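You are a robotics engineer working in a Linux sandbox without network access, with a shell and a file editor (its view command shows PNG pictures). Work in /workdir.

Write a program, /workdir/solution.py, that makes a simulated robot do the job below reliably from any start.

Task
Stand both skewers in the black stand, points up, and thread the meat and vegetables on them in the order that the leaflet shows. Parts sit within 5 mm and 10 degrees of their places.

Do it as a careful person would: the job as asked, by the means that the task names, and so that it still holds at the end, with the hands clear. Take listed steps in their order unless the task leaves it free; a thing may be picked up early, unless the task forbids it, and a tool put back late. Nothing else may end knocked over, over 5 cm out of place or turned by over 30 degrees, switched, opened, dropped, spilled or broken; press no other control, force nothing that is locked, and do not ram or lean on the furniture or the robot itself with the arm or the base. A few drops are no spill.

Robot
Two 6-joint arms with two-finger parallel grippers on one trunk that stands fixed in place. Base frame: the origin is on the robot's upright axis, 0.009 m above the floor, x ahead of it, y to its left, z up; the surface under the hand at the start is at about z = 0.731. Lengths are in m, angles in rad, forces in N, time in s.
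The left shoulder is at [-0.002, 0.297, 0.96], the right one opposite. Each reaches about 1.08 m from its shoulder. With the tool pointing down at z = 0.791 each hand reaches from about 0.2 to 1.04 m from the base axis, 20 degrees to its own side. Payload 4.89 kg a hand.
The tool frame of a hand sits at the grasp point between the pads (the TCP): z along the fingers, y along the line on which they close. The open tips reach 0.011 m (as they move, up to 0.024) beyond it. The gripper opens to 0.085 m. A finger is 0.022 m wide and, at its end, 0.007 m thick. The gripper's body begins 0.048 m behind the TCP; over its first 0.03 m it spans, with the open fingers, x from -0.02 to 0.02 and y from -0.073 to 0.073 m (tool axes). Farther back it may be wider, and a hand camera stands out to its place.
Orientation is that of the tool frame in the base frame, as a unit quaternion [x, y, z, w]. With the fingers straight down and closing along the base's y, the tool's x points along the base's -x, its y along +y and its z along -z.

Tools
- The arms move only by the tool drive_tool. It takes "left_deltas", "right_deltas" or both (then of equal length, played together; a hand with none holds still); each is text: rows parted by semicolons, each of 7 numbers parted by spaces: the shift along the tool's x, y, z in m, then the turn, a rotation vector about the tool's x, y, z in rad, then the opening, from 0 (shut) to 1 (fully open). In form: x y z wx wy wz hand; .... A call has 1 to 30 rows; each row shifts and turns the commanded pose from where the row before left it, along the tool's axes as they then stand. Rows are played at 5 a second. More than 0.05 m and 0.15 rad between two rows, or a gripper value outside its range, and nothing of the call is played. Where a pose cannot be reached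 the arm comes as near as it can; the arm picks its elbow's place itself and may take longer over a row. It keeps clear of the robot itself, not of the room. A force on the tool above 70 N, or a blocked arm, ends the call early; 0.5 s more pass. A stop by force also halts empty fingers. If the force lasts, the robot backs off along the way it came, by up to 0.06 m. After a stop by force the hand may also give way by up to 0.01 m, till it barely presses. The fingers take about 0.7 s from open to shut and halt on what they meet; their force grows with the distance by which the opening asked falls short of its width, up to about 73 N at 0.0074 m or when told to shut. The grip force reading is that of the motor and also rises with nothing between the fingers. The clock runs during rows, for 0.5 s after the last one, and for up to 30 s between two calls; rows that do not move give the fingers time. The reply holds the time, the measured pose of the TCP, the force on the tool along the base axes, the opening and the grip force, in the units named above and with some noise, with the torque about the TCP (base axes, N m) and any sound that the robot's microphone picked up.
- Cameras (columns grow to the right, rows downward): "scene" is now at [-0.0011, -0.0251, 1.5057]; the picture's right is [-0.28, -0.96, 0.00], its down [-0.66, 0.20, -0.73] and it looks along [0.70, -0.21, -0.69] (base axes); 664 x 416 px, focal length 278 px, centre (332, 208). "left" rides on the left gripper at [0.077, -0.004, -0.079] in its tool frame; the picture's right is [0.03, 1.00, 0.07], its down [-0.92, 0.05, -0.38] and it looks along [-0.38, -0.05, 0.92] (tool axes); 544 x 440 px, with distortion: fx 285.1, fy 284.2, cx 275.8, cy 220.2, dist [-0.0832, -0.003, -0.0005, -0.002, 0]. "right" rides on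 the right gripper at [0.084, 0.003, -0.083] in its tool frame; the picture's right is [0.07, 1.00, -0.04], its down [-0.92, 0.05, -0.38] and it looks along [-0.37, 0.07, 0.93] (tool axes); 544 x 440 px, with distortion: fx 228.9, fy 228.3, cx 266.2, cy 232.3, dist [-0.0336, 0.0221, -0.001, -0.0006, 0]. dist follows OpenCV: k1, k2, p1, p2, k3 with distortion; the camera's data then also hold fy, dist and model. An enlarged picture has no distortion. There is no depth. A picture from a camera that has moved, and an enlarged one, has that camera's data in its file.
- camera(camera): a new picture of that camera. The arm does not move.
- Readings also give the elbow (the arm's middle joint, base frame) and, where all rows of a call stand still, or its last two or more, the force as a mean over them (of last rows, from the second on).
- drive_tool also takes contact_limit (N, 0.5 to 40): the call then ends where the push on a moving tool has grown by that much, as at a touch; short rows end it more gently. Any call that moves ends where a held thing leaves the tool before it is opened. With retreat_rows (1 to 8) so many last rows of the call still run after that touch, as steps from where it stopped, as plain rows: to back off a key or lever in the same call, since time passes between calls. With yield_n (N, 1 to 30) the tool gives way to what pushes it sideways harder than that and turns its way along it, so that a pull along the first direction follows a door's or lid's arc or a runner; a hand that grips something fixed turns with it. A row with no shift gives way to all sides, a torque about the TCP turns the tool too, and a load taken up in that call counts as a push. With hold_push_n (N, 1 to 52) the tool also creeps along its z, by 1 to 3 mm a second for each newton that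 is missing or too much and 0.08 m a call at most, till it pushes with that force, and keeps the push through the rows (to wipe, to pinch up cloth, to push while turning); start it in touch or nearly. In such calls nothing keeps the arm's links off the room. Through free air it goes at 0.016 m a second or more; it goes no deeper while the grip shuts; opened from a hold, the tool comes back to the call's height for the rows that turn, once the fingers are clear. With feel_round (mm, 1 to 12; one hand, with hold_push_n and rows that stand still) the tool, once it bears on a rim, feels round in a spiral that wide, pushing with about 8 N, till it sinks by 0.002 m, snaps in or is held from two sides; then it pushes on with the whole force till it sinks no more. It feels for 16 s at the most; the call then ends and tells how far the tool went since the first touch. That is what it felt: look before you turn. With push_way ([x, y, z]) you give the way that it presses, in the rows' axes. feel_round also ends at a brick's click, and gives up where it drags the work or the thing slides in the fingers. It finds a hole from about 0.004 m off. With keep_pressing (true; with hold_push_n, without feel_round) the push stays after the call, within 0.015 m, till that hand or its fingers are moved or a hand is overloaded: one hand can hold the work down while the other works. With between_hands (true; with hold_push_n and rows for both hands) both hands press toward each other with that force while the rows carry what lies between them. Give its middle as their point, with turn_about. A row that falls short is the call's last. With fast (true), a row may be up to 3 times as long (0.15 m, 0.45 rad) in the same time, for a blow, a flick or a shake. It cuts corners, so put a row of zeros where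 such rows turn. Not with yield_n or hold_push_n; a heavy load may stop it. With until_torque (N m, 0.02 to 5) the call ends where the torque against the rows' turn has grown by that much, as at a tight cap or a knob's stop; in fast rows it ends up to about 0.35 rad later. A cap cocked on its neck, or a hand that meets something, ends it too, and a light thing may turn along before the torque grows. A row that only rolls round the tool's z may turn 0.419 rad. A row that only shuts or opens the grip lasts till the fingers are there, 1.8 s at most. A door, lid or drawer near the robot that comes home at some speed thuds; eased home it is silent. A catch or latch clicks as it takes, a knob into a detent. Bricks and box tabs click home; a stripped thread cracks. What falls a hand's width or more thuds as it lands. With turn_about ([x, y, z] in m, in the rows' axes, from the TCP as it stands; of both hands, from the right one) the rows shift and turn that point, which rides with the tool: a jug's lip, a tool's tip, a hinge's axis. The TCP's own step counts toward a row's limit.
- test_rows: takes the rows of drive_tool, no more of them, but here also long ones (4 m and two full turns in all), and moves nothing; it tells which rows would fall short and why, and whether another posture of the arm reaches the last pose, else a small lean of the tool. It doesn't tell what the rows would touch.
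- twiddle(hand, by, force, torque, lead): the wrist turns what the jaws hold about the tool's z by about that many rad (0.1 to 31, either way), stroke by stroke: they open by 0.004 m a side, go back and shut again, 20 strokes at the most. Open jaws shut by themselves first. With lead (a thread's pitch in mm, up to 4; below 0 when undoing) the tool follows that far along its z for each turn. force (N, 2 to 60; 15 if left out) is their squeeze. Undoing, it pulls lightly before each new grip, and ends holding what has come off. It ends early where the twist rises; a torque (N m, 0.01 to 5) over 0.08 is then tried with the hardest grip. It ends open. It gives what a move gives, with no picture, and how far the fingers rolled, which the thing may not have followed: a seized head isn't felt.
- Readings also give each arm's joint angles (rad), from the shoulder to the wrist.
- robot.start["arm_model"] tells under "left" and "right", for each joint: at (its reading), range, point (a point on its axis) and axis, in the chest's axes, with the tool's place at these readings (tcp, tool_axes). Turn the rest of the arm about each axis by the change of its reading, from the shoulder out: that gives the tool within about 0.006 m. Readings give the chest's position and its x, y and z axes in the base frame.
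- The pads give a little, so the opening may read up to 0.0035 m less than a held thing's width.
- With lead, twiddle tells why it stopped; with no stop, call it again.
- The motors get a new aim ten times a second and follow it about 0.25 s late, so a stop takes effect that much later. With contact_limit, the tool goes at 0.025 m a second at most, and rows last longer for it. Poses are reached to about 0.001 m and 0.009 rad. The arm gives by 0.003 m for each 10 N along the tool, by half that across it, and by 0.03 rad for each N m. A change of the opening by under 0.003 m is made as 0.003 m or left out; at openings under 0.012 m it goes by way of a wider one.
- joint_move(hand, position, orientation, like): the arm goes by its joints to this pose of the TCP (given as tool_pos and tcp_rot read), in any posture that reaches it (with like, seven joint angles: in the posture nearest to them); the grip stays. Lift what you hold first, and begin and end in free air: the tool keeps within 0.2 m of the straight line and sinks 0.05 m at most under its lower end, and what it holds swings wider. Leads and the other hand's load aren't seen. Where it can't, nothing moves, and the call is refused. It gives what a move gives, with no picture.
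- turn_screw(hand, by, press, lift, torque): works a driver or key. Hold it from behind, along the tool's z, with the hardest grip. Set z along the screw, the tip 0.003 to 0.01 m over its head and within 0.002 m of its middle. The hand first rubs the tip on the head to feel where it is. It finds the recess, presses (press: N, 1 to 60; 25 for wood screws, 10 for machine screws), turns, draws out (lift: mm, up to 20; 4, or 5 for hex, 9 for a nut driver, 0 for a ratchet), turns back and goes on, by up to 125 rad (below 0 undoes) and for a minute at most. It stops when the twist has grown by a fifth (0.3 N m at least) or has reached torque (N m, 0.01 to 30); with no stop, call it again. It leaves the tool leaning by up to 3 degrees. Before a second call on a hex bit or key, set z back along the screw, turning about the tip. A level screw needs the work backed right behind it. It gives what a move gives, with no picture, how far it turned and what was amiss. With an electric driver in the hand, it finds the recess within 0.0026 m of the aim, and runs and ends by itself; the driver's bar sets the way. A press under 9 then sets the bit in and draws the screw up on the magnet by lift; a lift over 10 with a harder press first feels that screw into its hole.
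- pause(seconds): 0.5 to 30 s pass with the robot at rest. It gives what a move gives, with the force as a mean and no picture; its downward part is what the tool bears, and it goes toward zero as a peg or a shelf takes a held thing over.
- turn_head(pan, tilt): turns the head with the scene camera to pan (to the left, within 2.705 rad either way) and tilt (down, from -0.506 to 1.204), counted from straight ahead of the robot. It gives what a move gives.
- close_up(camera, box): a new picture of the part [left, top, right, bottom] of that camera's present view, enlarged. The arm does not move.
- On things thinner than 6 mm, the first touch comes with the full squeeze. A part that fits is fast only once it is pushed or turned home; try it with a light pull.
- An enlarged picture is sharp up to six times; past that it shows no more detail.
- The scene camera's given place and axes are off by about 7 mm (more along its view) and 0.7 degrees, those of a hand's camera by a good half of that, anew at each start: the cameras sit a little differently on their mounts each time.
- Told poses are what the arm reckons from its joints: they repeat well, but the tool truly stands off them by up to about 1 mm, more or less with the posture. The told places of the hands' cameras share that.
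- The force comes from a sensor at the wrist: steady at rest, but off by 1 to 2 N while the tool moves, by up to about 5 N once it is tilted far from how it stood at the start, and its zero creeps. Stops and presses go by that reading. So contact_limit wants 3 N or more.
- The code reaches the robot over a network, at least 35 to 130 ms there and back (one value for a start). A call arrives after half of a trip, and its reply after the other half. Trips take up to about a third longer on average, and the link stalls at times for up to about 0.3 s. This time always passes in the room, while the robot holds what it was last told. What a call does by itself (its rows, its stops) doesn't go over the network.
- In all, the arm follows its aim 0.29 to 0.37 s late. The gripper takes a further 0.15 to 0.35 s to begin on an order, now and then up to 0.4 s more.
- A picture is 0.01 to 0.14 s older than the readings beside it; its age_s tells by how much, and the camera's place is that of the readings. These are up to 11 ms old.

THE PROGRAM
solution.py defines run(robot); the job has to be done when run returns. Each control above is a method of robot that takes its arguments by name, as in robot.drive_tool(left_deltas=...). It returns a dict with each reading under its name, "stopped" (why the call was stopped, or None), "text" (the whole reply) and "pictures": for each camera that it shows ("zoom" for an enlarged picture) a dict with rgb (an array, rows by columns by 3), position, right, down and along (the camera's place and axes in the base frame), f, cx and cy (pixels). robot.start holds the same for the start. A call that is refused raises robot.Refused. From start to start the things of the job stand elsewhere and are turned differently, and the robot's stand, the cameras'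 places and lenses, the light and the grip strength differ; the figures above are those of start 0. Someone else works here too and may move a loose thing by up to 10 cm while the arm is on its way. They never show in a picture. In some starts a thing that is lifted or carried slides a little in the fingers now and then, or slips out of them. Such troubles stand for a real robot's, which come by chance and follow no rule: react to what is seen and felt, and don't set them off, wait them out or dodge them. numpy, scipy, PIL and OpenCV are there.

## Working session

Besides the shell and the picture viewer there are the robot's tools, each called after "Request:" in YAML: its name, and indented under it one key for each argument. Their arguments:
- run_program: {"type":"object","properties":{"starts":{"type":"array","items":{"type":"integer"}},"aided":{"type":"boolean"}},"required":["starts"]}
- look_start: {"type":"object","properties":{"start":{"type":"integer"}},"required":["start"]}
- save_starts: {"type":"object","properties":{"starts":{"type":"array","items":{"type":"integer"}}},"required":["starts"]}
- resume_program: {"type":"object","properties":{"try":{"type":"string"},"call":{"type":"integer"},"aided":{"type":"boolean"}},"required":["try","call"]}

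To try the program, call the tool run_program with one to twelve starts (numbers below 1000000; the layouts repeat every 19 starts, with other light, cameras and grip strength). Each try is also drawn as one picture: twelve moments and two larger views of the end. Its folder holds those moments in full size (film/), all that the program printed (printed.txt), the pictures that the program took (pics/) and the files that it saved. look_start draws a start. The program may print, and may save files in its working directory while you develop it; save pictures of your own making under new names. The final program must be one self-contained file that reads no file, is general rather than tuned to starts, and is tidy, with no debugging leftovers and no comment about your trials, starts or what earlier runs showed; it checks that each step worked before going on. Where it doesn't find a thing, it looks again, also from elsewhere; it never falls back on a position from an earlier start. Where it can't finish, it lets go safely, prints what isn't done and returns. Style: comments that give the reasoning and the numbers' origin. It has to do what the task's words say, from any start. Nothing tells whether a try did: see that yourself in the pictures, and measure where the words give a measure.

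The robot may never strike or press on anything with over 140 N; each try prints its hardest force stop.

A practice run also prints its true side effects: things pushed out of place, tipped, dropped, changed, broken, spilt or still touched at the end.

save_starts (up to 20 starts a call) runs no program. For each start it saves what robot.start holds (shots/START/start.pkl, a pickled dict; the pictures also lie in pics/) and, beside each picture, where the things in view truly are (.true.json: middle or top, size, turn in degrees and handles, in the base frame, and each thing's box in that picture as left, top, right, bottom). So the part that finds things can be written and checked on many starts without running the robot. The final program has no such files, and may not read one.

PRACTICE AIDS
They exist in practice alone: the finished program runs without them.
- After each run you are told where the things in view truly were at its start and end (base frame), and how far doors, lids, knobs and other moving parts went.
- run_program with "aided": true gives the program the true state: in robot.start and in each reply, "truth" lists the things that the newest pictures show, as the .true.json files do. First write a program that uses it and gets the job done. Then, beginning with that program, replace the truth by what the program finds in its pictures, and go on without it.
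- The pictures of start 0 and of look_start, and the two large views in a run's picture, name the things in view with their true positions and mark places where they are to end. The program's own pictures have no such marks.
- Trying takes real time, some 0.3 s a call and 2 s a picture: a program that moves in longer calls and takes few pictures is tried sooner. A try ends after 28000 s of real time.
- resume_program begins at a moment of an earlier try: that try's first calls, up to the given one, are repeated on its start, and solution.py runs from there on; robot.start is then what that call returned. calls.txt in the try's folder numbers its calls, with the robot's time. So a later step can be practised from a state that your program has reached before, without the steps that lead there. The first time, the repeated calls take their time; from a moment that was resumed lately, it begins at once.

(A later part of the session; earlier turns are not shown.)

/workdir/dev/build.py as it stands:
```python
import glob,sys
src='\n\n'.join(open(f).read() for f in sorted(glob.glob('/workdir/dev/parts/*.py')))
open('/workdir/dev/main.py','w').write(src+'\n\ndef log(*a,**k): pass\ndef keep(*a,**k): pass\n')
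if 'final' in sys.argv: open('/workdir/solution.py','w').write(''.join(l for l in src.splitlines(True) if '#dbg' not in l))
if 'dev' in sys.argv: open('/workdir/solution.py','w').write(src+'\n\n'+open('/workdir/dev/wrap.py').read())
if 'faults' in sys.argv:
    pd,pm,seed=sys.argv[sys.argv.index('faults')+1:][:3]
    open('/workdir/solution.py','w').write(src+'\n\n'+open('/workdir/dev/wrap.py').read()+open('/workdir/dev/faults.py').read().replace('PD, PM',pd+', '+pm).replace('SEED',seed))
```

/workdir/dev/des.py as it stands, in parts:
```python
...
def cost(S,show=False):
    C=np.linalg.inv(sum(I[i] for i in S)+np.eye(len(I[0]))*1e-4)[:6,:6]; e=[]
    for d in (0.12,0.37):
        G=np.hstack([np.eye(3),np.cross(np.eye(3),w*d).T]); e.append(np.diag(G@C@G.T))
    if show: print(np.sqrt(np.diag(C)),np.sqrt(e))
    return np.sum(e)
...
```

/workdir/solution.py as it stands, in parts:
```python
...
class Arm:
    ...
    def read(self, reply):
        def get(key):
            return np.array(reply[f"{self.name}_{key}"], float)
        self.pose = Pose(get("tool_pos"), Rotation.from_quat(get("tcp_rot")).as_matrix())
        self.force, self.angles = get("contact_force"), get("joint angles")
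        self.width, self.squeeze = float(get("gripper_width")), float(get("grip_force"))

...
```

```bash
cd /workdir/dev && cat faults.py; cat parts/60_table.py
```

```text
# ======== fault injection
import zlib
_F = dict(rng=None, drop=None, seen=set())
P_DROP, P_MOVE = PD, PM
def _rng(robot):
    if _F['rng'] is None: _F['rng'] = np.random.default_rng(zlib.crc32(robot.start['pictures']['scene']['rgb'].tobytes()) + SEED)
    return _F['rng']
def _fault(robot, name, k):
    d = _F['drop']
    if d and name == 'drive_tool':
        key = next(x for x in k if x.endswith('deltas')); rows = [r.split() for r in k[key].split(';')]
        if d[0] < len(rows) - 4:
            for r in rows[max(d[0], 0):-1]: r[-1] = '%.6f' % (float(r[-1]) + 0.16)
            k[key] = ';'.join(' '.join(r) for r in rows + [['0'] * 6 + rows[-1][-1:]] * min(4, 30 - len(rows))); _F['drop'] = None
            log('! FAULT drop', d[1])
        else: d[0] -= len(rows)
def _patch(name, before=None, after=None):
    old = getattr(Cook, name)
    def new(self, *a):
        if before: a = before(self, *a) or a
        r = old(self, *a)
        if after: after(self, r, *a)
        return r
    setattr(Cook, name, new)
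def _once(self, tag, p):
    key = (tag, tuple(self.steps_left()))
    if key in _F['seen']: return False
    _F['seen'].add(key); return _rng(self.robot).random() < p
def _shift(self): r = _rng(self.robot); return level(r.uniform(0, 6.28)) * r.uniform(.01, .1)
def _arm_drop(self, r, *a):
    if _once(self, 'drop', P_DROP): n = int(_rng(self.robot).integers(0, 42)); _F['drop'] = [n, n]
def _move_stand(self, *a):
    if _once(self, 'stand', P_MOVE / 2):
        s = _shift(self); self.table.plates[STAND] += s; log('! FAULT stand', s / MM)
def _move_guess(self, guess):
    if _once(self, 'guess', P_MOVE / 2):
        s = _shift(self); guess.pose += s; log('! FAULT guess', s / MM)
def _move_piece(self, r, guess):
    if _once(self, 'piece', P_MOVE / 2):
        s = _shift(self); r.pose += s; log('! FAULT piece', s / MM)
        for p in self.table.pieces:
            if apart(p.pose.p, r.pose.p - s) < SAME_PLACE: p.pose += s
def _move_skewers(self, side):
    if _once(self, 'skewer', P_MOVE):
        s = _shift(self); t = self.table; t.skewers = [k + s for k in t.skewers]; log('! FAULT skewers', s / MM)
        if REST in t.plates: t.plates[REST] += s
_patch('take_piece', after=_arm_drop); _patch('take_skewer', after=_arm_drop)
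_patch('thread', _move_stand); _patch('insert', _move_stand); _patch('inspect', _move_guess, _move_piece); _patch('stand_skewer', _move_skewers)
_patch('survey', lambda self, *a: _F.update(drop=None))
if SEED >= 100:
    _left = Cook.steps_left
    Cook.steps_left = lambda self: [s for s in _left(self) if s[0] < 0]
# ---------------------------------------------------------------- what is on the table

SAME_PLACE = 22 * MM  # the middles of two pieces, or of two handles, are farther apart than this
LIKELY = 0.42         # food scores more than this, shadows and stains less


@dataclass(eq=False)
class Block:
    """An upright prism under this pose: a rectangle with the half sizes core, grown by a radius."""
    pose: Pose
    radius: float
    core: tuple = (0, 0)

    def beside(self, points):
        beyond = np.abs(self.pose.inverse()(points)[..., :2]) - self.core
        return np.linalg.norm(np.maximum(beyond, 0), axis=-1) - self.radius


def hand_balls(opening):
    """Rows of x, y, z (tool axes) and radius of balls that cover the gripper and its camera."""
    half = opening / 2 / MM
    tip = 24 - 57 + np.sqrt(57 ** 2 - (half - 5) ** 2)  # the fingers swing on 57 mm links
    finger = [(x, half + 3.5, tip - back, 3.5) for x in (-9, 0, 9) for back in (2, 10, 19, 28, 37)]
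    finger += [(0, half + 5, tip - 28, 11), (0, half + 10, tip - 48, 15), (0, 54, -60, 20), (0, 22, -62, 21)]
    body = [(0, 0, -z, 42) for z in (100, 135, 170, 205)] + [(80, 0, -98, 27), (-42, 0, -100, 24)]
    return MM * np.vstack([finger, np.multiply(finger, [1, -1, 1, 1]), body])


class Table:
    """Where the things were last seen, and how far the job has come."""
    LEAFLET_LEAN, LEAFLET_TOP = 30 * DEG, 0.27

    def __init__(self):
        self.z = 0.731  # as the task gives it, until it is measured
        self.plates = {}
        self.leaflet_feet = (WITHIN_REACH[1], [WITHIN_REACH[0][1]] * 2)  # x as a function of y
        self.skewers = []  # those that still lie
        self.pieces = []   # every guess, so one place may be listed as several kinds
        self.stacks = {}   # for each socket that holds a skewer, the pieces on it
        self.tried = []    # each kind that has been tried for (None for a skewer), and where
        self.failed = []   # poses in which the hand did not get what it came for

    def socket(self, side):
        return self.plates[STAND](SOCKETS[side])

    def point(self, side):
        return self.socket(side) + UP * SHAFT[1]

    def seat(self, side):
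        """Where the next piece comes to rest."""
        return self.socket(side) + UP * (GUARD[1] + sum(kind.height for kind in self.stacks[side]))

    def hope(self, kind, place):
        """A factor for a guess's score that falls with each try there, so that other guesses get their turn."""
        return 0.85 ** sum(other is kind and apart(place, there) < SAME_PLACE for other, there in self.tried)

    def failures_like(self, pose):
        return sum(apart(pose.p, other.p) < 12 * MM and angle_between(pose.axis, other.axis) < 12 * DEG
                   for other in self.failed)

    def by_the_rest(self, place):
        return REST in self.plates and Block(self.plates[REST], 0.02, REST.core).beside(place) < 0

    def plate_blocks(self):
        return [Block(pose + UP * plate.top, plate.corner, plate.core) for plate, pose in self.plates.items()]

    def ground(self, place):
        return max([self.z] + [block.pose.p[2] for block in self.plate_blocks() if block.beside(place) < 0])

    def settled(self, piece):
        """A measured piece made to lie exactly on its surface, which is known better than it was seen."""
        kind, pose = piece.kind, piece.pose
        if angle_between(pose.axis, UP) < 9 * DEG:  # on a board's edge a piece leans by twice that or more
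            pose = Pose(pose.p, turn_onto(pose.axis, UP) @ pose.m)
        foot = pose(kind.shape)[:, 2].min()
        drop = min((foot - self.ground(pose.p + kind.radius * spin[0]) for spin in spins(360, 45)), key=abs)
        return Piece(kind, pose + -drop * UP if abs(drop) < 7 * MM else pose, piece.score)

    def before_leaflets(self, points):
        x, y, z = np.moveaxis(points, -1, 0)
        before = np.interp(y, *self.leaflet_feet) - x
        return before * np.cos(self.LEAFLET_LEAN) + (z - self.z) * np.sin(self.LEAFLET_LEAN)

    def trace_leaflets(self, pairs):
        """Find the leaflets' lower edge from the details of their print that two views share."""
        found = [points[gaps < 1.5 * MM] for points, gaps in itertools.starmap(crossing, pairs)]
        x, y, z = np.vstack(found).T
        feet = x - (z - self.z) * np.tan(self.LEAFLET_LEAN)
        printed = (z > self.z + 0.05) & (z < self.z + self.LEAFLET_TOP) & (feet < WITHIN_REACH[0][1] + 0.1)
        stations = np.arange(*WITHIN_REACH[1], 0.01)
        line = []
        for station in stations:
            gaps = np.where(printed, np.abs(y - station), np.inf)
            nearest = np.argsort(gaps)[:40]
            line.append(np.median(feet[nearest]) if gaps[nearest[10]] < 0.1 else WITHIN_REACH[0][1] + 0.1)
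        self.leaflet_feet = (stations, line)

    def in_sight(self, view, place, gap=0.032):
        """Whether a place on the table is in this view, and shows at least this far beside the standing skewers."""
        if not view.shows(view.pixels(place), 0.02 * view.scale(place)):
            return False
        for side in self.stacks:
            column = view.pixels(np.linspace(self.socket(side), self.seat(side), 20))
            if np.linalg.norm(column - view.pixels(place), axis=1).min() < gap * view.scale(self.seat(side)):
                return False
        return True

    def note_plates(self, view, plates):
        """Take each plate's best fit that lies on the open table; the large board comes before the small."""
        for plate in plates:
            self.plates.pop(plate, None)
        for plate in plates:
            for pose, fit in find_plate(view, plate, self.z):
                if fit > 0.3 and self.ground(pose.p) == self.z and self.before_leaflets(pose.p) > 0.03:
                    self.plates[plate] = pose
                    break

    def layer_shows(self, view, side, layer):
        """How clearly a layer shows in its place: a piece gives 0.4 or more, what is behind it 0.2 at most."""
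        *below, kind = RECIPES[side][:layer + 1]
        place = self.socket(side) + UP * (GUARD[1] + sum(other.height for other in below) + kind.height / 2)
        pose, fit = best_fit(kind.shape, [Pose(place, turn) for turn in upright_turns(kind)],
                             [view.sight(kind.tint)], SLIDE_AND_SPIN, 2 * MM)
        return fit * np.sqrt(skin_match(view, kind, pose)) * np.exp(-(apart(pose.p, place) / (5 * MM)) ** 4)

    def note_stacks(self, view):
        """See whether the last step worked. Even a piece that slipped may have fallen onto its skewer."""
        for side, recipe in enumerate(RECIPES):
            stack = self.stacks.pop(side, [])
            if stack or sight_skewer(view, Pose(self.socket(side)), 4 * MM, 0.19)[1] > SKEWER_SHOWS:
                log('stack', side, len(stack), [self.layer_shows(view, side, i) for i in (len(stack) - 1, len(stack)) if 0 <= i < 5])  #dbg
                if stack and self.layer_shows(view, side, len(stack) - 1) < 0.15:
                    log('! not on the skewer', side, len(stack))  #dbg
                    stack.pop()
                elif len(stack) < len(recipe) and self.layer_shows(view, side, len(stack)) > 0.33:
                    log('! on the skewer after all', side, len(stack))  #dbg
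                    stack.append(recipe[len(stack)])
                self.stacks[side] = stack

    def note_skewers(self, views):
        self.skewers, wanted = [], len(SOCKETS) - len(self.stacks)
        found = [guess for view in views if wanted for guess in find_skewers(view, self)]
        for _, skewer in sorted(found, key=lambda guess: -guess[0] * self.hope(None, guess[1].p)):
            # The rest's wood can pass for brass, and a shaft that crosses it for another skewer.
            twice = any(apart(other.inverse()(skewer([UP * GUARD[1], UP * 0.12])), UP).max() < 12 * MM
                        or apart(other.p, skewer.p) < SAME_PLACE for other in self.skewers)
            if not twice and len(self.skewers) < wanted:
                log('skewer seen', _, skewer.p, skewer.axis)  #dbg
                self.skewers.append(skewer)

    def note_pieces(self, views, fallen_too):
        """What these views cannot show is remembered."""
        self.pieces = [piece for piece in self.pieces if not any(self.in_sight(view, piece.pose.p) for view in views)]
        for view, on_its_side in itertools.product(views, {False, fallen_too}):
            for piece in find_pieces(view, self, on_its_side):
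                place = piece.pose.p
                piece.score -= 0.15 * self.by_the_rest(place)  # its wooden bars can pass for food
                if piece.score > 0.25 and self.in_sight(view, place) and self.before_leaflets(place) > 0.005:
                    self.pieces.append(piece)

    def forget(self, place):
        self.pieces = [piece for piece in self.pieces if apart(piece.pose.p, place) > SAME_PLACE]

    def free_spots(self):
        """Places on the boards, those farthest from other food first."""
        spots = [self.plates[board]([x, y, board.top]) for board in (LARGE_BOARD, SMALL_BOARD) if board in self.plates
                 for x, y in itertools.product(*np.outer(board.core - 0.03, np.linspace(-1, 1, 4)))]
        taken = [piece.pose.p for piece in self.pieces if piece.score > LIKELY]
        return sorted(spots, key=lambda spot: -min((apart(spot, place) for place in taken), default=0))

    def blocks(self, but=None):
        """All that the hand has to keep off, but for the piece, skewer or socket that it works on."""
        blocks = self.plate_blocks() + [Block(Pose(self.z * UP), np.inf)]
        if REST in self.plates:  # its two bars
            blocks += [Block(self.plates[REST] @ Pose(MM * np.array([0, y, 31])), 6 * MM, (45 * MM, 0))
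                       for y in (-73, 73)]
        for side in SIDES:
            blocks.append(Block(Pose(self.socket(side)), 12 * MM))
            if side in self.stacks and side != but:
                blocks += [Block(Pose(self.seat(side)), AUBERGINE.radius + 2 * MM),
                           Block(Pose(self.point(side)), SHAFT[2] + 4 * MM)]
        for skewer in self.skewers:
            if not (isinstance(but, Pose) and apart(skewer.p, but.p) < SAME_PLACE):
                blocks += [Block(Pose(skewer(UP * (low + high) / 2) + UP * radius, rot(UP * bearing(skewer.axis))),
                                 MM, ((high - low) / 2, radius)) for low, high, radius in (TANG, HANDLE, GUARD, SHAFT)]
        for piece in self.pieces:
            if piece.score > LIKELY and not (isinstance(but, Piece) and apart(piece.pose.p, but.pose.p) < SAME_PLACE):
                top = piece.pose(piece.kind.shape)[:, 2].max()
                blocks.append(Block(Pose(at_height(piece.pose.p, top + 2 * MM)), piece.kind.radius + MM))
        return blocks

    def room(self, arm, pose, opening, blocks):
        """The least gap around the hand and the wrist. Heights are known better, so gaps above count fourfold."""
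        balls = hand_balls(opening)
        points = np.vstack([pose(balls[:, :3]), arm.posture(pose)[1]])
        radii = np.append(balls[:, 3], [0.062] * 4)
        gaps = [np.maximum(self.before_leaflets(points), points[:, 2] - self.z - self.LEAFLET_TOP) - radii]
        for block in blocks:
            above = points[:, 2] - block.pose.p[2]
            direct = np.hypot(np.maximum(block.beside(points), 0), np.maximum(above, 0))
            gaps.append(np.maximum(direct - radii, 4 * (above - radii)))
        return np.min(gaps)
```

```bash
cd /workdir/dev && python build.py faults 0.13 0.08 11 && python -c "import ast;ast.parse(open('/workdir/solution.py').read())"
```

```text
(no output)
```

Request:
run_program:
  starts: [520,521,523,524,525,526,527,528]
  aided: true

```text
start 520: the program ran to its end; ended at 2052 s after 1479 calls; force stops 0; side effects: none; picture: runs/046_start520/film.png
truly, at the start (base frame, m): skewer stand middle [0.935, -0.132, 0.752], turned -98.0 degrees; steel skewer middle [0.68, -0.128, 0.761], turned -160.0 degrees; steel skewer middle [0.738, -0.137, 0.761], turned 180.0 degrees; red onion round middle [0.736, -0.52, 0.742], turned -67.0 degrees; lamb cube middle [0.933, -0.506, 0.758], turned 81.0 degrees; green pepper chunk middle [0.81, -0.223, 0.744], turned 171.0 degrees; lamb cube middle [0.9, 0.233, 0.758], turned -85.0 degrees; small tomato middle [0.733, -0.369, 0.75], turned -119.0 degrees; aubergine round middle [0.919, -0.608, 0.747], turned -46.0 degrees; kofte ball middle [0.769, 0.028, 0.746], turned -150.0 degrees; aubergine round middle [0.85, -0.404, 0.757], turned 18.0 degrees; kofte ball middle [0.72, 0.106, 0.746], turned 42.0 degrees; small tomato middle [0.823, 0.146, 0.76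], turned -29.0 degrees; skewer rest middle [0.703, -0.111, 0.749], turned -88.0 degrees; meat board middle [0.903, 0.154, 0.739], turned -87.0 degrees; vegetable board middle [0.885, -0.4, 0.739], turned -92.0 degrees
truly, at the end (base frame, m): skewer stand middle [0.935, -0.132, 0.752], turned -98.0 degrees; steel skewer middle [0.927, -0.186, 0.856], turned 68.0 degrees; steel skewer middle [0.943, -0.077, 0.856], turned 64.0 degrees; red onion round middle [0.943, -0.077, 0.813], turned -41.0 degrees; lamb cube middle [0.942, -0.078, 0.883], turned 174.0 degrees; green pepper chunk middle [0.942, -0.078, 0.859], turned 170.0 degrees; lamb cube middle [0.942, -0.078, 0.835], turned -101.0 degrees; small tomato middle [0.944, -0.076, 0.913], turned -103.0 degrees; aubergine round middle [0.928, -0.186, 0.868], turned -19.0 degrees; kofte ball middle [0.927, -0.187, 0.843], turned -154.0 degrees; aubergine round middle [0.926, -0.187, 0.818], turned 32.0 degrees; kofte ball middle [0.927, -0.186, 0.893], turned 19.0 degrees; small tomato middle [0.927, -0.185, 0.921], turned -52.0 degrees
 591.9 ! FAULT drop 37 
 595.8 ! retry the aubergine has slid in the fingers 
 599.8 ! SETBACK thread_next (1) the aubergine has slid in the fingers 
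 606.6 ! on the skewer after all 1 0 
 863.4 ! FAULT guess [ 9.8 14.1  0. ] 
2050.8 ! end; real 1.78e+03 cpu 49.3

start 521: the program ran to its end; ended at 2286 s after 1578 calls; force stops 0; side effects: none; picture: runs/046_start521/film.png
truly, at the start (base frame, m): skewer stand middle [0.857, -0.078, 0.753], turned -88.0 degrees; steel skewer middle [0.689, -0.081, 0.762], turned -174.0 degrees; steel skewer middle [0.752, -0.091, 0.762], turned -173.0 degrees; red onion round middle [0.972, -0.408, 0.743], turned 29.0 degrees; lamb cube middle [0.718, 0.202, 0.749], turned 71.0 degrees; green pepper chunk middle [0.949, -0.206, 0.745], turned -110.0 degrees; lamb cube middle [0.665, 0.101, 0.749], turned -39.0 degrees; small tomato middle [0.656, -0.284, 0.751], turned 116.0 degrees; aubergine round middle [0.86, -0.56, 0.758], turned -149.0 degrees; kofte ball middle [0.888, 0.26, 0.757], turned -100.0 degrees; aubergine round middle [0.832, -0.369, 0.758], turned 94.0 degrees; kofte ball middle [0.831, 0.333, 0.747], turned -19.0 degrees; small tomato middle [0.763, -0.321, 0.761], turned 20.0 degrees; vegetable board middle [0.809, -0.435, 0.74], turned -95.0 degrees; meat board middle [0.891, 0.179, 0.74], turned -90.0 degrees; skewer rest middle [0.713, -0.059, 0.75], turned -94.0 degrees
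truly, at the end (base frame, m): skewer stand middle [0.857, -0.078, 0.753], turned -88.0 degrees; steel skewer middle [0.859, -0.133, 0.857], turned 71.0 degrees; steel skewer middle [0.855, -0.023, 0.857], turned 74.0 degrees; red onion round middle [0.854, -0.022, 0.814], turned 65.0 degrees; lamb cube middle [0.855, -0.023, 0.884], turned 93.0 degrees; green pepper chunk middle [0.854, -0.023, 0.86], turned -87.0 degrees; lamb cube middle [0.856, -0.023, 0.836], turned -88.0 degrees; small tomato middle [0.854, -0.023, 0.914], turned 133.0 degrees; aubergine round middle [0.858, -0.134, 0.869], turned -117.0 degrees; kofte ball middle [0.86, -0.132, 0.844], turned -114.0 degrees; aubergine round middle [0.859, -0.133, 0.819], turned 146.0 degrees; kofte ball middle [0.858, -0.133, 0.894], turned -32.0 degrees; small tomato middle [0.858, -0.133, 0.922], turned 34.0 degrees
1034.2 ! FAULT drop 6 
1049.8 ! retry the pepper has slipped from the fingers 
1053.9 ! SETBACK thread_next (0) the pepper has slipped from the fingers 
1909.2 ! FAULT drop 6 
1923.9 ! retry the tomato has slipped from the fingers 
1927.9 ! SETBACK thread_next (0) the tomato has slipped from the fingers 
2284.5 ! end; real 1.87e+03 cpu 56.4

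start 523: the program ran to its end; ended at 2153 s after 1501 calls; force stops 0; side effects: none; picture: runs/046_start523/film.png
truly, at the start (base frame, m): skewer stand middle [0.884, -0.179, 0.754], turned 84.0 degrees; steel skewer middle [0.709, -0.188, 0.763], turned -175.0 degrees; steel skewer middle [0.762, -0.196, 0.763], turned 171.0 degrees; red onion round middle [0.976, -0.553, 0.744], turned -117.0 degrees; lamb cube middle [0.687, -0.009, 0.75], turned 3.0 degrees; green pepper chunk middle [0.891, -0.36, 0.756], turned -155.0 degrees; lamb cube middle [0.729, 0.133, 0.75], turned 73.0 degrees; small tomato middle [0.701, -0.367, 0.752], turned 171.0 degrees; aubergine round middle [0.832, -0.476, 0.759], turned -135.0 degrees; kofte ball middle [0.881, 0.026, 0.758], turned 13.0 degrees; aubergine round middle [0.74, -0.565, 0.759], turned 138.0 degrees; kofte ball middle [0.808, 0.273, 0.748], turned 16.0 degrees; small tomato middle [0.775, -0.421, 0.762], turned 166.0 degrees; vegetable board middle [0.832, -0.473, 0.741], turned -96.0 degrees; meat board middle [0.883, 0.083, 0.741], turned -108.0 degrees; skewer rest middle [0.739, -0.163, 0.751], turned -90.0 degrees
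truly, at the end (base frame, m): skewer stand middle [0.884, -0.179, 0.754], turned 84.0 degrees; steel skewer middle [0.89, -0.124, 0.858], turned -108.0 degrees; steel skewer middle [0.878, -0.234, 0.858], turned -71.0 degrees; red onion round middle [0.89, -0.123, 0.815], turned -68.0 degrees; lamb cube middle [0.89, -0.123, 0.837], turned -5.0 degrees; green pepper chunk middle [0.889, -0.123, 0.861], turned 171.0 degrees; lamb cube middle [0.891, -0.124, 0.885], turned 85.0 degrees; small tomato middle [0.891, -0.125, 0.915], turned -170.0 degrees; aubergine round middle [0.879, -0.233, 0.82], turned -116.0 degrees; kofte ball middle [0.877, -0.233, 0.845], turned -3.0 degrees; aubergine round middle [0.878, -0.235, 0.87], turned 167.0 degrees; kofte ball middle [0.879, -0.233, 0.895], turned -52.0 degrees; small tomato middle [0.879, -0.233, 0.923], turned -176.0 degrees
 140.7 ! FAULT drop 25 
 151.6 ! retry the skewer has slipped from the fingers 
 154.8 ! SETBACK new (0) the skewer has slipped from the fingers 
 182.6 ! skewer back onto the rest 
 437.3 ! FAULT drop 6 
 451.2 ! retry the skewer has slipped from the fingers 
 454.5 ! SETBACK new (1) the skewer has slipped from the fingers 
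 872.7 ! FAULT stand [-50.1  17.3   0. ] 
 880.3 ! retry the stand has been moved 
1136.9 ! FAULT stand [ 87.  -19.8   0. ] 
1140.5 ! FAULT drop 32 
1148.1 ! retry the stand has been moved 
1151.5 ! SETBACK thread_next (1) the stand has been moved 
2113.6 ! FAULT stand [-21.6  75.1   0. ] 
2120.8 ! retry the stand has been moved 
2152.3 ! end; real 1.78e+03 cpu 92.5

start 524: the program ran to its end; ended at 2521 s after 1768 calls; force stops 0; side effects: none; picture: runs/046_start524/film.png
truly, at the start (base frame, m): skewer stand middle [0.872, -0.002, 0.762], turned -75.0 degrees; steel skewer middle [0.66, -0.064, 0.771], turned -160.0 degrees; steel skewer middle [0.718, -0.049, 0.771], turned -160.0 degrees; red onion round middle [0.693, -0.223, 0.752], turned 72.0 degrees; lamb cube middle [0.946, 0.333, 0.758], turned 93.0 degrees; green pepper chunk middle [0.735, -0.271, 0.76], turned 75.0 degrees; lamb cube middle [0.674, 0.126, 0.758], turned -137.0 degrees; small tomato middle [0.984, -0.215, 0.76], turned 22.0 degrees; aubergine round middle [0.859, -0.362, 0.767], turned 17.0 degrees; kofte ball middle [0.706, 0.308, 0.761], turned 75.0 degrees; aubergine round middle [0.704, -0.502, 0.757], turned 53.0 degrees; kofte ball middle [0.775, 0.367, 0.761], turned -47.0 degrees; small tomato middle [0.679, -0.301, 0.76], turned 39.0 degrees; vegetable board middle [0.865, -0.34, 0.749], turned -78.0 degrees; skewer rest middle [0.683, -0.033, 0.759], turned -75.0 degrees; meat board middle [0.84, 0.272, 0.749], turned -64.0 degrees
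truly, at the end (base frame, m): skewer stand middle [0.872, -0.002, 0.762], turned -75.0 degrees; steel skewer middle [0.886, -0.055, 0.866], turned 76.0 degrees; steel skewer middle [0.858, 0.051, 0.866], turned 79.0 degrees; red onion round middle [0.857, 0.051, 0.823], turned 112.0 degrees; lamb cube middle [0.859, 0.051, 0.844], turned 108.0 degrees; green pepper chunk middle [0.857, 0.051, 0.868], turned -79.0 degrees; lamb cube middle [0.858, 0.051, 0.892], turned -165.0 degrees; small tomato middle [0.886, -0.055, 0.931], turned 42.0 degrees; aubergine round middle [0.886, -0.054, 0.828], turned 47.0 degrees; kofte ball middle [0.886, -0.056, 0.853], turned -142.0 degrees; aubergine round middle [0.885, -0.055, 0.878], turned 94.0 degrees; kofte ball middle [0.886, -0.054, 0.903], turned -113.0 degrees; small tomato middle [0.858, 0.051, 0.922], turned 79.0 degrees
 977.3 ! SETBACK thread_next (0) the pepper is not where it was 
1013.0 ! SETBACK thread_next (0) the pepper is not where it was 
1162.6 ! SETBACK thread_next (0) the pepper did not come up with the fingers 
1408.0 ! SETBACK thread_next (0) the pepper did not come up with the fingers 
2520.0 ! end; real 2.08e+03 cpu 90.7

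start 525: the program ran to its end; ended at 2145 s after 1471 calls; force stops 0; side effects: st pepper1 on the floor; picture: runs/046_start525/film.png
truly, at the start (base frame, m): skewer stand middle [0.896, -0.089, 0.761], turned -102.0 degrees; steel skewer middle [0.669, -0.127, 0.77], turned -168.0 degrees; steel skewer middle [0.739, -0.122, 0.77], turned -143.0 degrees; red onion round middle [0.732, -0.396, 0.751], turned -57.0 degrees; lamb cube middle [0.862, 0.342, 0.757], turned -163.0 degrees; green pepper chunk middle [0.829, -0.603, 0.753], turned 59.0 degrees; lamb cube middle [0.79, -0.005, 0.757], turned 99.0 degrees; small tomato middle [0.694, -0.305, 0.759], turned 154.0 degrees; aubergine round middle [0.974, -0.278, 0.756], turned -70.0 degrees; kofte ball middle [0.963, 0.127, 0.755], turned 127.0 degrees; aubergine round middle [0.898, -0.347, 0.766], turned -62.0 degrees; kofte ball middle [0.738, 0.255, 0.755], turned 120.0 degrees; small tomato middle [0.852, -0.269, 0.769], turned -45.0 degrees; vegetable board middle [0.872, -0.393, 0.748], turned -80.0 degrees; meat board middle [0.844, 0.184, 0.748], turned -98.0 degrees; skewer rest middle [0.696, -0.1, 0.758], turned -83.0 degrees
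truly, at the end (base frame, m): skewer stand middle [0.896, -0.089, 0.761], turned -102.0 degrees; steel skewer middle [0.907, -0.035, 0.865], turned 73.0 degrees; steel skewer middle [0.884, -0.143, 0.865], turned 70.0 degrees; red onion round middle [0.907, -0.035, 0.822], turned -45.0 degrees; lamb cube middle [0.862, 0.342, 0.757], turned -163.0 degrees; lamb cube middle [0.909, -0.035, 0.844], turned 80.0 degrees; small tomato middle [0.884, -0.142, 0.93], turned 158.0 degrees; aubergine round middle [0.885, -0.142, 0.877], turned -71.0 degrees; kofte ball middle [0.886, -0.143, 0.902], turned 111.0 degrees; aubergine round middle [0.885, -0.143, 0.827], turned -59.0 degrees; kofte ball middle [0.885, -0.143, 0.852], turned 103.0 degrees; small tomato middle [0.852, -0.269, 0.769], turned -45.0 degrees
 486.0 ! FAULT drop 6 
 499.8 ! retry the aubergine has slipped from the fingers 
 503.5 ! SETBACK thread_next (1) the aubergine has slipped from the fingers 
 982.0 ! FAULT stand [ 22.6 -28.3   0. ] 
 985.6 ! FAULT drop 19 
 991.8 ! retry the stand has been moved 
 995.2 ! SETBACK thread_next (0) the stand has been moved 
1001.9 ! SETBACK thread_next (0) no pepper is in sight 
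1091.2 ! SETBACK thread_next (0) no pepper is where one seemed to be 
1184.0 ! SETBACK thread_next (0) no pepper is where one seemed to be 
1278.0 ! SETBACK thread_next (0) no pepper is where one seemed to be 
1370.7 ! SETBACK thread_next (0) no pepper is where one seemed to be 
1463.3 ! SETBACK thread_next (0) no pepper is where one seemed to be 
1555.2 ! SETBACK thread_next (0) no pepper is where one seemed to be 
1651.8 ! SETBACK thread_next (0) no pepper is where one seemed to be 
1745.7 ! SETBACK thread_next (0) no pepper is where one seemed to be 
Not done: the left skewer lacks pepper, lamb, tomato.
The last trouble: no pepper is where one seemed to be.
2144.6 ! end; real 1.66e+03 cpu 129

start 526: the program ran to its end; ended at 1986 s after 1280 calls; force stops 0; side effects: none; picture: runs/046_start526/film.png
truly, at the start (base frame, m): skewer stand middle [0.878, -0.087, 0.754], turned -101.0 degrees; steel skewer middle [0.693, -0.093, 0.763], turned -169.0 degrees; steel skewer middle [0.752, -0.088, 0.763], turned -169.0 degrees; red onion round middle [0.694, -0.386, 0.744], turned 98.0 degrees; lamb cube middle [0.821, 0.078, 0.76], turned 74.0 degrees; green pepper chunk middle [0.838, -0.311, 0.756], turned 103.0 degrees; lamb cube middle [0.94, 0.351, 0.75], turned 170.0 degrees; small tomato middle [0.975, -0.281, 0.752], turned 83.0 degrees; aubergine round middle [0.905, -0.306, 0.759], turned -100.0 degrees; kofte ball middle [0.704, 0.136, 0.758], turned 168.0 degrees; aubergine round middle [0.873, -0.576, 0.749], turned 162.0 degrees; kofte ball middle [0.773, 0.372, 0.748], turned -130.0 degrees; small tomato middle [0.688, -0.279, 0.752], turned 161.0 degrees; meat board middle [0.787, 0.178, 0.741], turned -107.0 degrees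; skewer rest middle [0.72, -0.066, 0.751], turned -85.0 degrees; vegetable board middle [0.88, -0.376, 0.741], turned -75.0 degrees
truly, at the end (base frame, m): skewer stand middle [0.878, -0.087, 0.754], turned -101.0 degrees; steel skewer middle [0.693, -0.093, 0.763], turned -169.0 degrees; steel skewer middle [0.889, -0.034, 0.858], turned 72.0 degrees; red onion round middle [0.888, -0.034, 0.815], turned 111.0 degrees; lamb cube middle [0.889, -0.033, 0.837], turned 81.0 degrees; green pepper chunk middle [0.888, -0.032, 0.861], turned 167.0 degrees; lamb cube middle [0.889, -0.035, 0.885], turned 167.0 degrees; small tomato middle [0.975, -0.281, 0.752], turned 83.0 degrees; aubergine round middle [0.905, -0.306, 0.759], turned -100.0 degrees; kofte ball middle [0.704, 0.136, 0.758], turned 168.0 degrees; aubergine round middle [0.873, -0.576, 0.749], turned 162.0 degrees; kofte ball middle [0.773, 0.372, 0.748], turned -130.0 degrees; small tomato middle [0.89, -0.033, 0.915], turned 165.0 degrees
 140.7 ! SETBACK new (0) the skewer is not where it was 
 293.9 ! SETBACK new (1) the skewer is not where it was 
 318.5 ! SETBACK new (1) the skewer is not where it was 
 422.1 ! SETBACK new (1) the skewer is not where it was 
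 522.6 ! SETBACK new (1) the skewer is not where it was 
 624.2 ! SETBACK new (1) the skewer is not where it was 
 726.5 ! SETBACK new (1) the skewer is not where it was 
 830.0 ! SETBACK new (1) the skewer is not where it was 
 931.3 ! SETBACK new (1) the skewer is not where it was 
1035.9 ! SETBACK new (1) the skewer is not where it was 
1138.5 ! SETBACK new (1) the skewer is not where it was 
1368.2 ! FAULT guess [20.9 27.   0. ] 
1380.6 ! SETBACK thread_next (0) no lamb is where one seemed to be 
Not done: the right skewer is not in the stand and lacks aubergine, kofte, aubergine, kofte, tomato.
The last trouble: no lamb is where one seemed to be.
1985.2 ! end; real 1.59e+03 cpu 168

start 527: the program ran to its end; ended at 1852 s after 1387 calls; force stops 0; side effects: none; picture: runs/046_start527/film.png
truly, at the start (base frame, m): skewer stand middle [0.911, -0.098, 0.757], turned -82.0 degrees; steel skewer middle [0.699, -0.029, 0.766], turned -160.0 degrees; steel skewer middle [0.744, -0.041, 0.766], turned -173.0 degrees; red onion round middle [0.694, -0.314, 0.747], turned -47.0 degrees; lamb cube middle [0.815, 0.069, 0.753], turned -11.0 degrees; green pepper chunk middle [0.7, -0.555, 0.749], turned 154.0 degrees; lamb cube middle [0.782, -0.403, 0.763], turned 2.0 degrees; small tomato middle [0.849, 0.296, 0.765], turned 90.0 degrees; aubergine round middle [0.924, -0.404, 0.762], turned -21.0 degrees; kofte ball middle [0.631, -0.035, 0.751], turned 92.0 degrees; aubergine round middle [0.669, -0.476, 0.752], turned 67.0 degrees; kofte ball middle [0.8, 0.222, 0.761], turned 130.0 degrees; small tomato middle [0.7, -0.25, 0.755], turned -173.0 degrees; skewer rest middle [0.72, -0.008, 0.754], turned -92.0 degrees; meat board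 middle [0.845, 0.233, 0.744], turned -93.0 degrees
truly, at the end (base frame, m): skewer stand middle [0.911, -0.098, 0.757], turned -81.0 degrees; steel skewer middle [0.903, -0.044, 0.861], turned 73.0 degrees; steel skewer middle [0.92, -0.153, 0.861], turned 70.0 degrees; red onion round middle [0.902, -0.044, 0.818], turned -33.0 degrees; lamb cube middle [0.904, -0.045, 0.887], turned 12.0 degrees; green pepper chunk middle [0.904, -0.044, 0.864], turned -172.0 degrees; lamb cube middle [0.904, -0.043, 0.84], turned 12.0 degrees; small tomato middle [0.921, -0.153, 0.926], turned 60.0 degrees; aubergine round middle [0.918, -0.153, 0.823], turned -1.0 degrees; kofte ball middle [0.918, -0.154, 0.848], turned 81.0 degrees; aubergine round middle [0.918, -0.153, 0.873], turned 90.0 degrees; kofte ball middle [0.92, -0.152, 0.898], turned 103.0 degrees; small tomato middle [0.905, -0.044, 0.917], turned -155.0 degrees
1851.2 ! end; real 1.66e+03 cpu 50.8

start 528: the program ran to its end; ended at 2758 s after 1963 calls; force stops 0; side effects: none; picture: runs/046_start528/film.png
truly, at the start (base frame, m): skewer stand middle [0.879, -0.196, 0.755], turned -93.0 degrees; steel skewer middle [0.628, -0.305, 0.764], turned 165.0 degrees; steel skewer middle [0.693, -0.308, 0.764], turned -179.0 degrees; red onion round middle [0.804, 0.167, 0.755], turned 160.0 degrees; lamb cube middle [0.616, 0.01, 0.751], turned -170.0 degrees; green pepper chunk middle [0.66, -0.451, 0.747], turned 90.0 degrees; lamb cube middle [0.683, 0.02, 0.751], turned 77.0 degrees; small tomato middle [0.642, -0.562, 0.753], turned -65.0 degrees; aubergine round middle [0.883, -0.636, 0.76], turned -134.0 degrees; kofte ball middle [0.997, 0.041, 0.749], turned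 -80.0 degrees; kofte ball middle [0.807, -0.464, 0.759], turned -177.0 degrees; small tomato middle [0.963, -0.364, 0.753], turned -5.0 degrees; skewer rest middle [0.665, -0.281, 0.752], turned -95.0 degrees; meat board middle [0.875, 0.088, 0.742], turned -91.0 degrees
truly, at the end (base frame, m): skewer stand middle [0.879, -0.196, 0.755], turned -93.0 degrees; steel skewer middle [0.876, -0.251, 0.859], turned -94.0 degrees; steel skewer middle [0.883, -0.141, 0.859], turned 72.0 degrees; red onion round middle [0.883, -0.142, 0.815], turned 157.0 degrees; lamb cube middle [0.883, -0.141, 0.885], turned 177.0 degrees; green pepper chunk middle [0.883, -0.141, 0.861], turned 89.0 degrees; lamb cube middle [0.884, -0.142, 0.837], turned 89.0 degrees; small tomato middle [0.876, -0.251, 0.924], turned -29.0 degrees; aubergine round middle [0.875, -0.251, 0.821], turned -112.0 degrees; kofte ball middle [0.876, -0.251, 0.896], turned -103.0 degrees; aubergine round middle [0.875, -0.251, 0.871], turned 66.0 degrees; kofte ball middle [0.876, -0.25, 0.846], turned -160.0 degrees; small tomato middle [0.883, -0.142, 0.915], turned 6.0 degrees
 146.1 ! FAULT drop 36 
 158.4 ! retry the skewer has slipped from the fingers 
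 161.6 ! SETBACK new (0) the skewer has slipped from the fingers 
 188.7 ! skewer back onto the rest 
 409.3 ! FAULT skewers [11.   7.2  0. ] 
 598.5 ! FAULT stand [-72.3  37.8   0. ] 
 602.1 ! FAULT drop 13 
 608.8 ! retry the stand has been moved 
 611.1 ! SETBACK thread_next (0) the stand has been moved 
 935.8 ! FAULT stand [-29.9  51.    0. ] 
 945.0 ! retry the stand has been moved 
2140.1 ! FAULT drop 37 
2144.0 ! retry the tomato has slipped from the fingers 
2147.7 ! SETBACK thread_next (1) the tomato has slipped from the fingers 
2154.6 ! not on the skewer 1 4 
2154.6 ! SETBACK thread_next (1) no kofte is in sight 
2223.9 ! SETBACK thread_next (1) no kofte is in sight 
2297.8 ! SETBACK thread_next (1) no kofte is in sight 
2373.1 ! SETBACK thread_next (1) no kofte is in sight 
2447.6 ! SETBACK thread_next (1) no kofte is in sight 
2521.7 ! SETBACK thread_next (1) no kofte is in sight 
2595.3 ! SETBACK thread_next (1) no kofte is in sight 
2669.1 ! SETBACK thread_next (1) no kofte is in sight 
2745.8 ! SETBACK thread_next (1) no kofte is in sight 
Not done: the right skewer lacks kofte, tomato.
The last trouble: no kofte is in sight.
2757.3 ! end; real 2.25e+03 cpu 150
```

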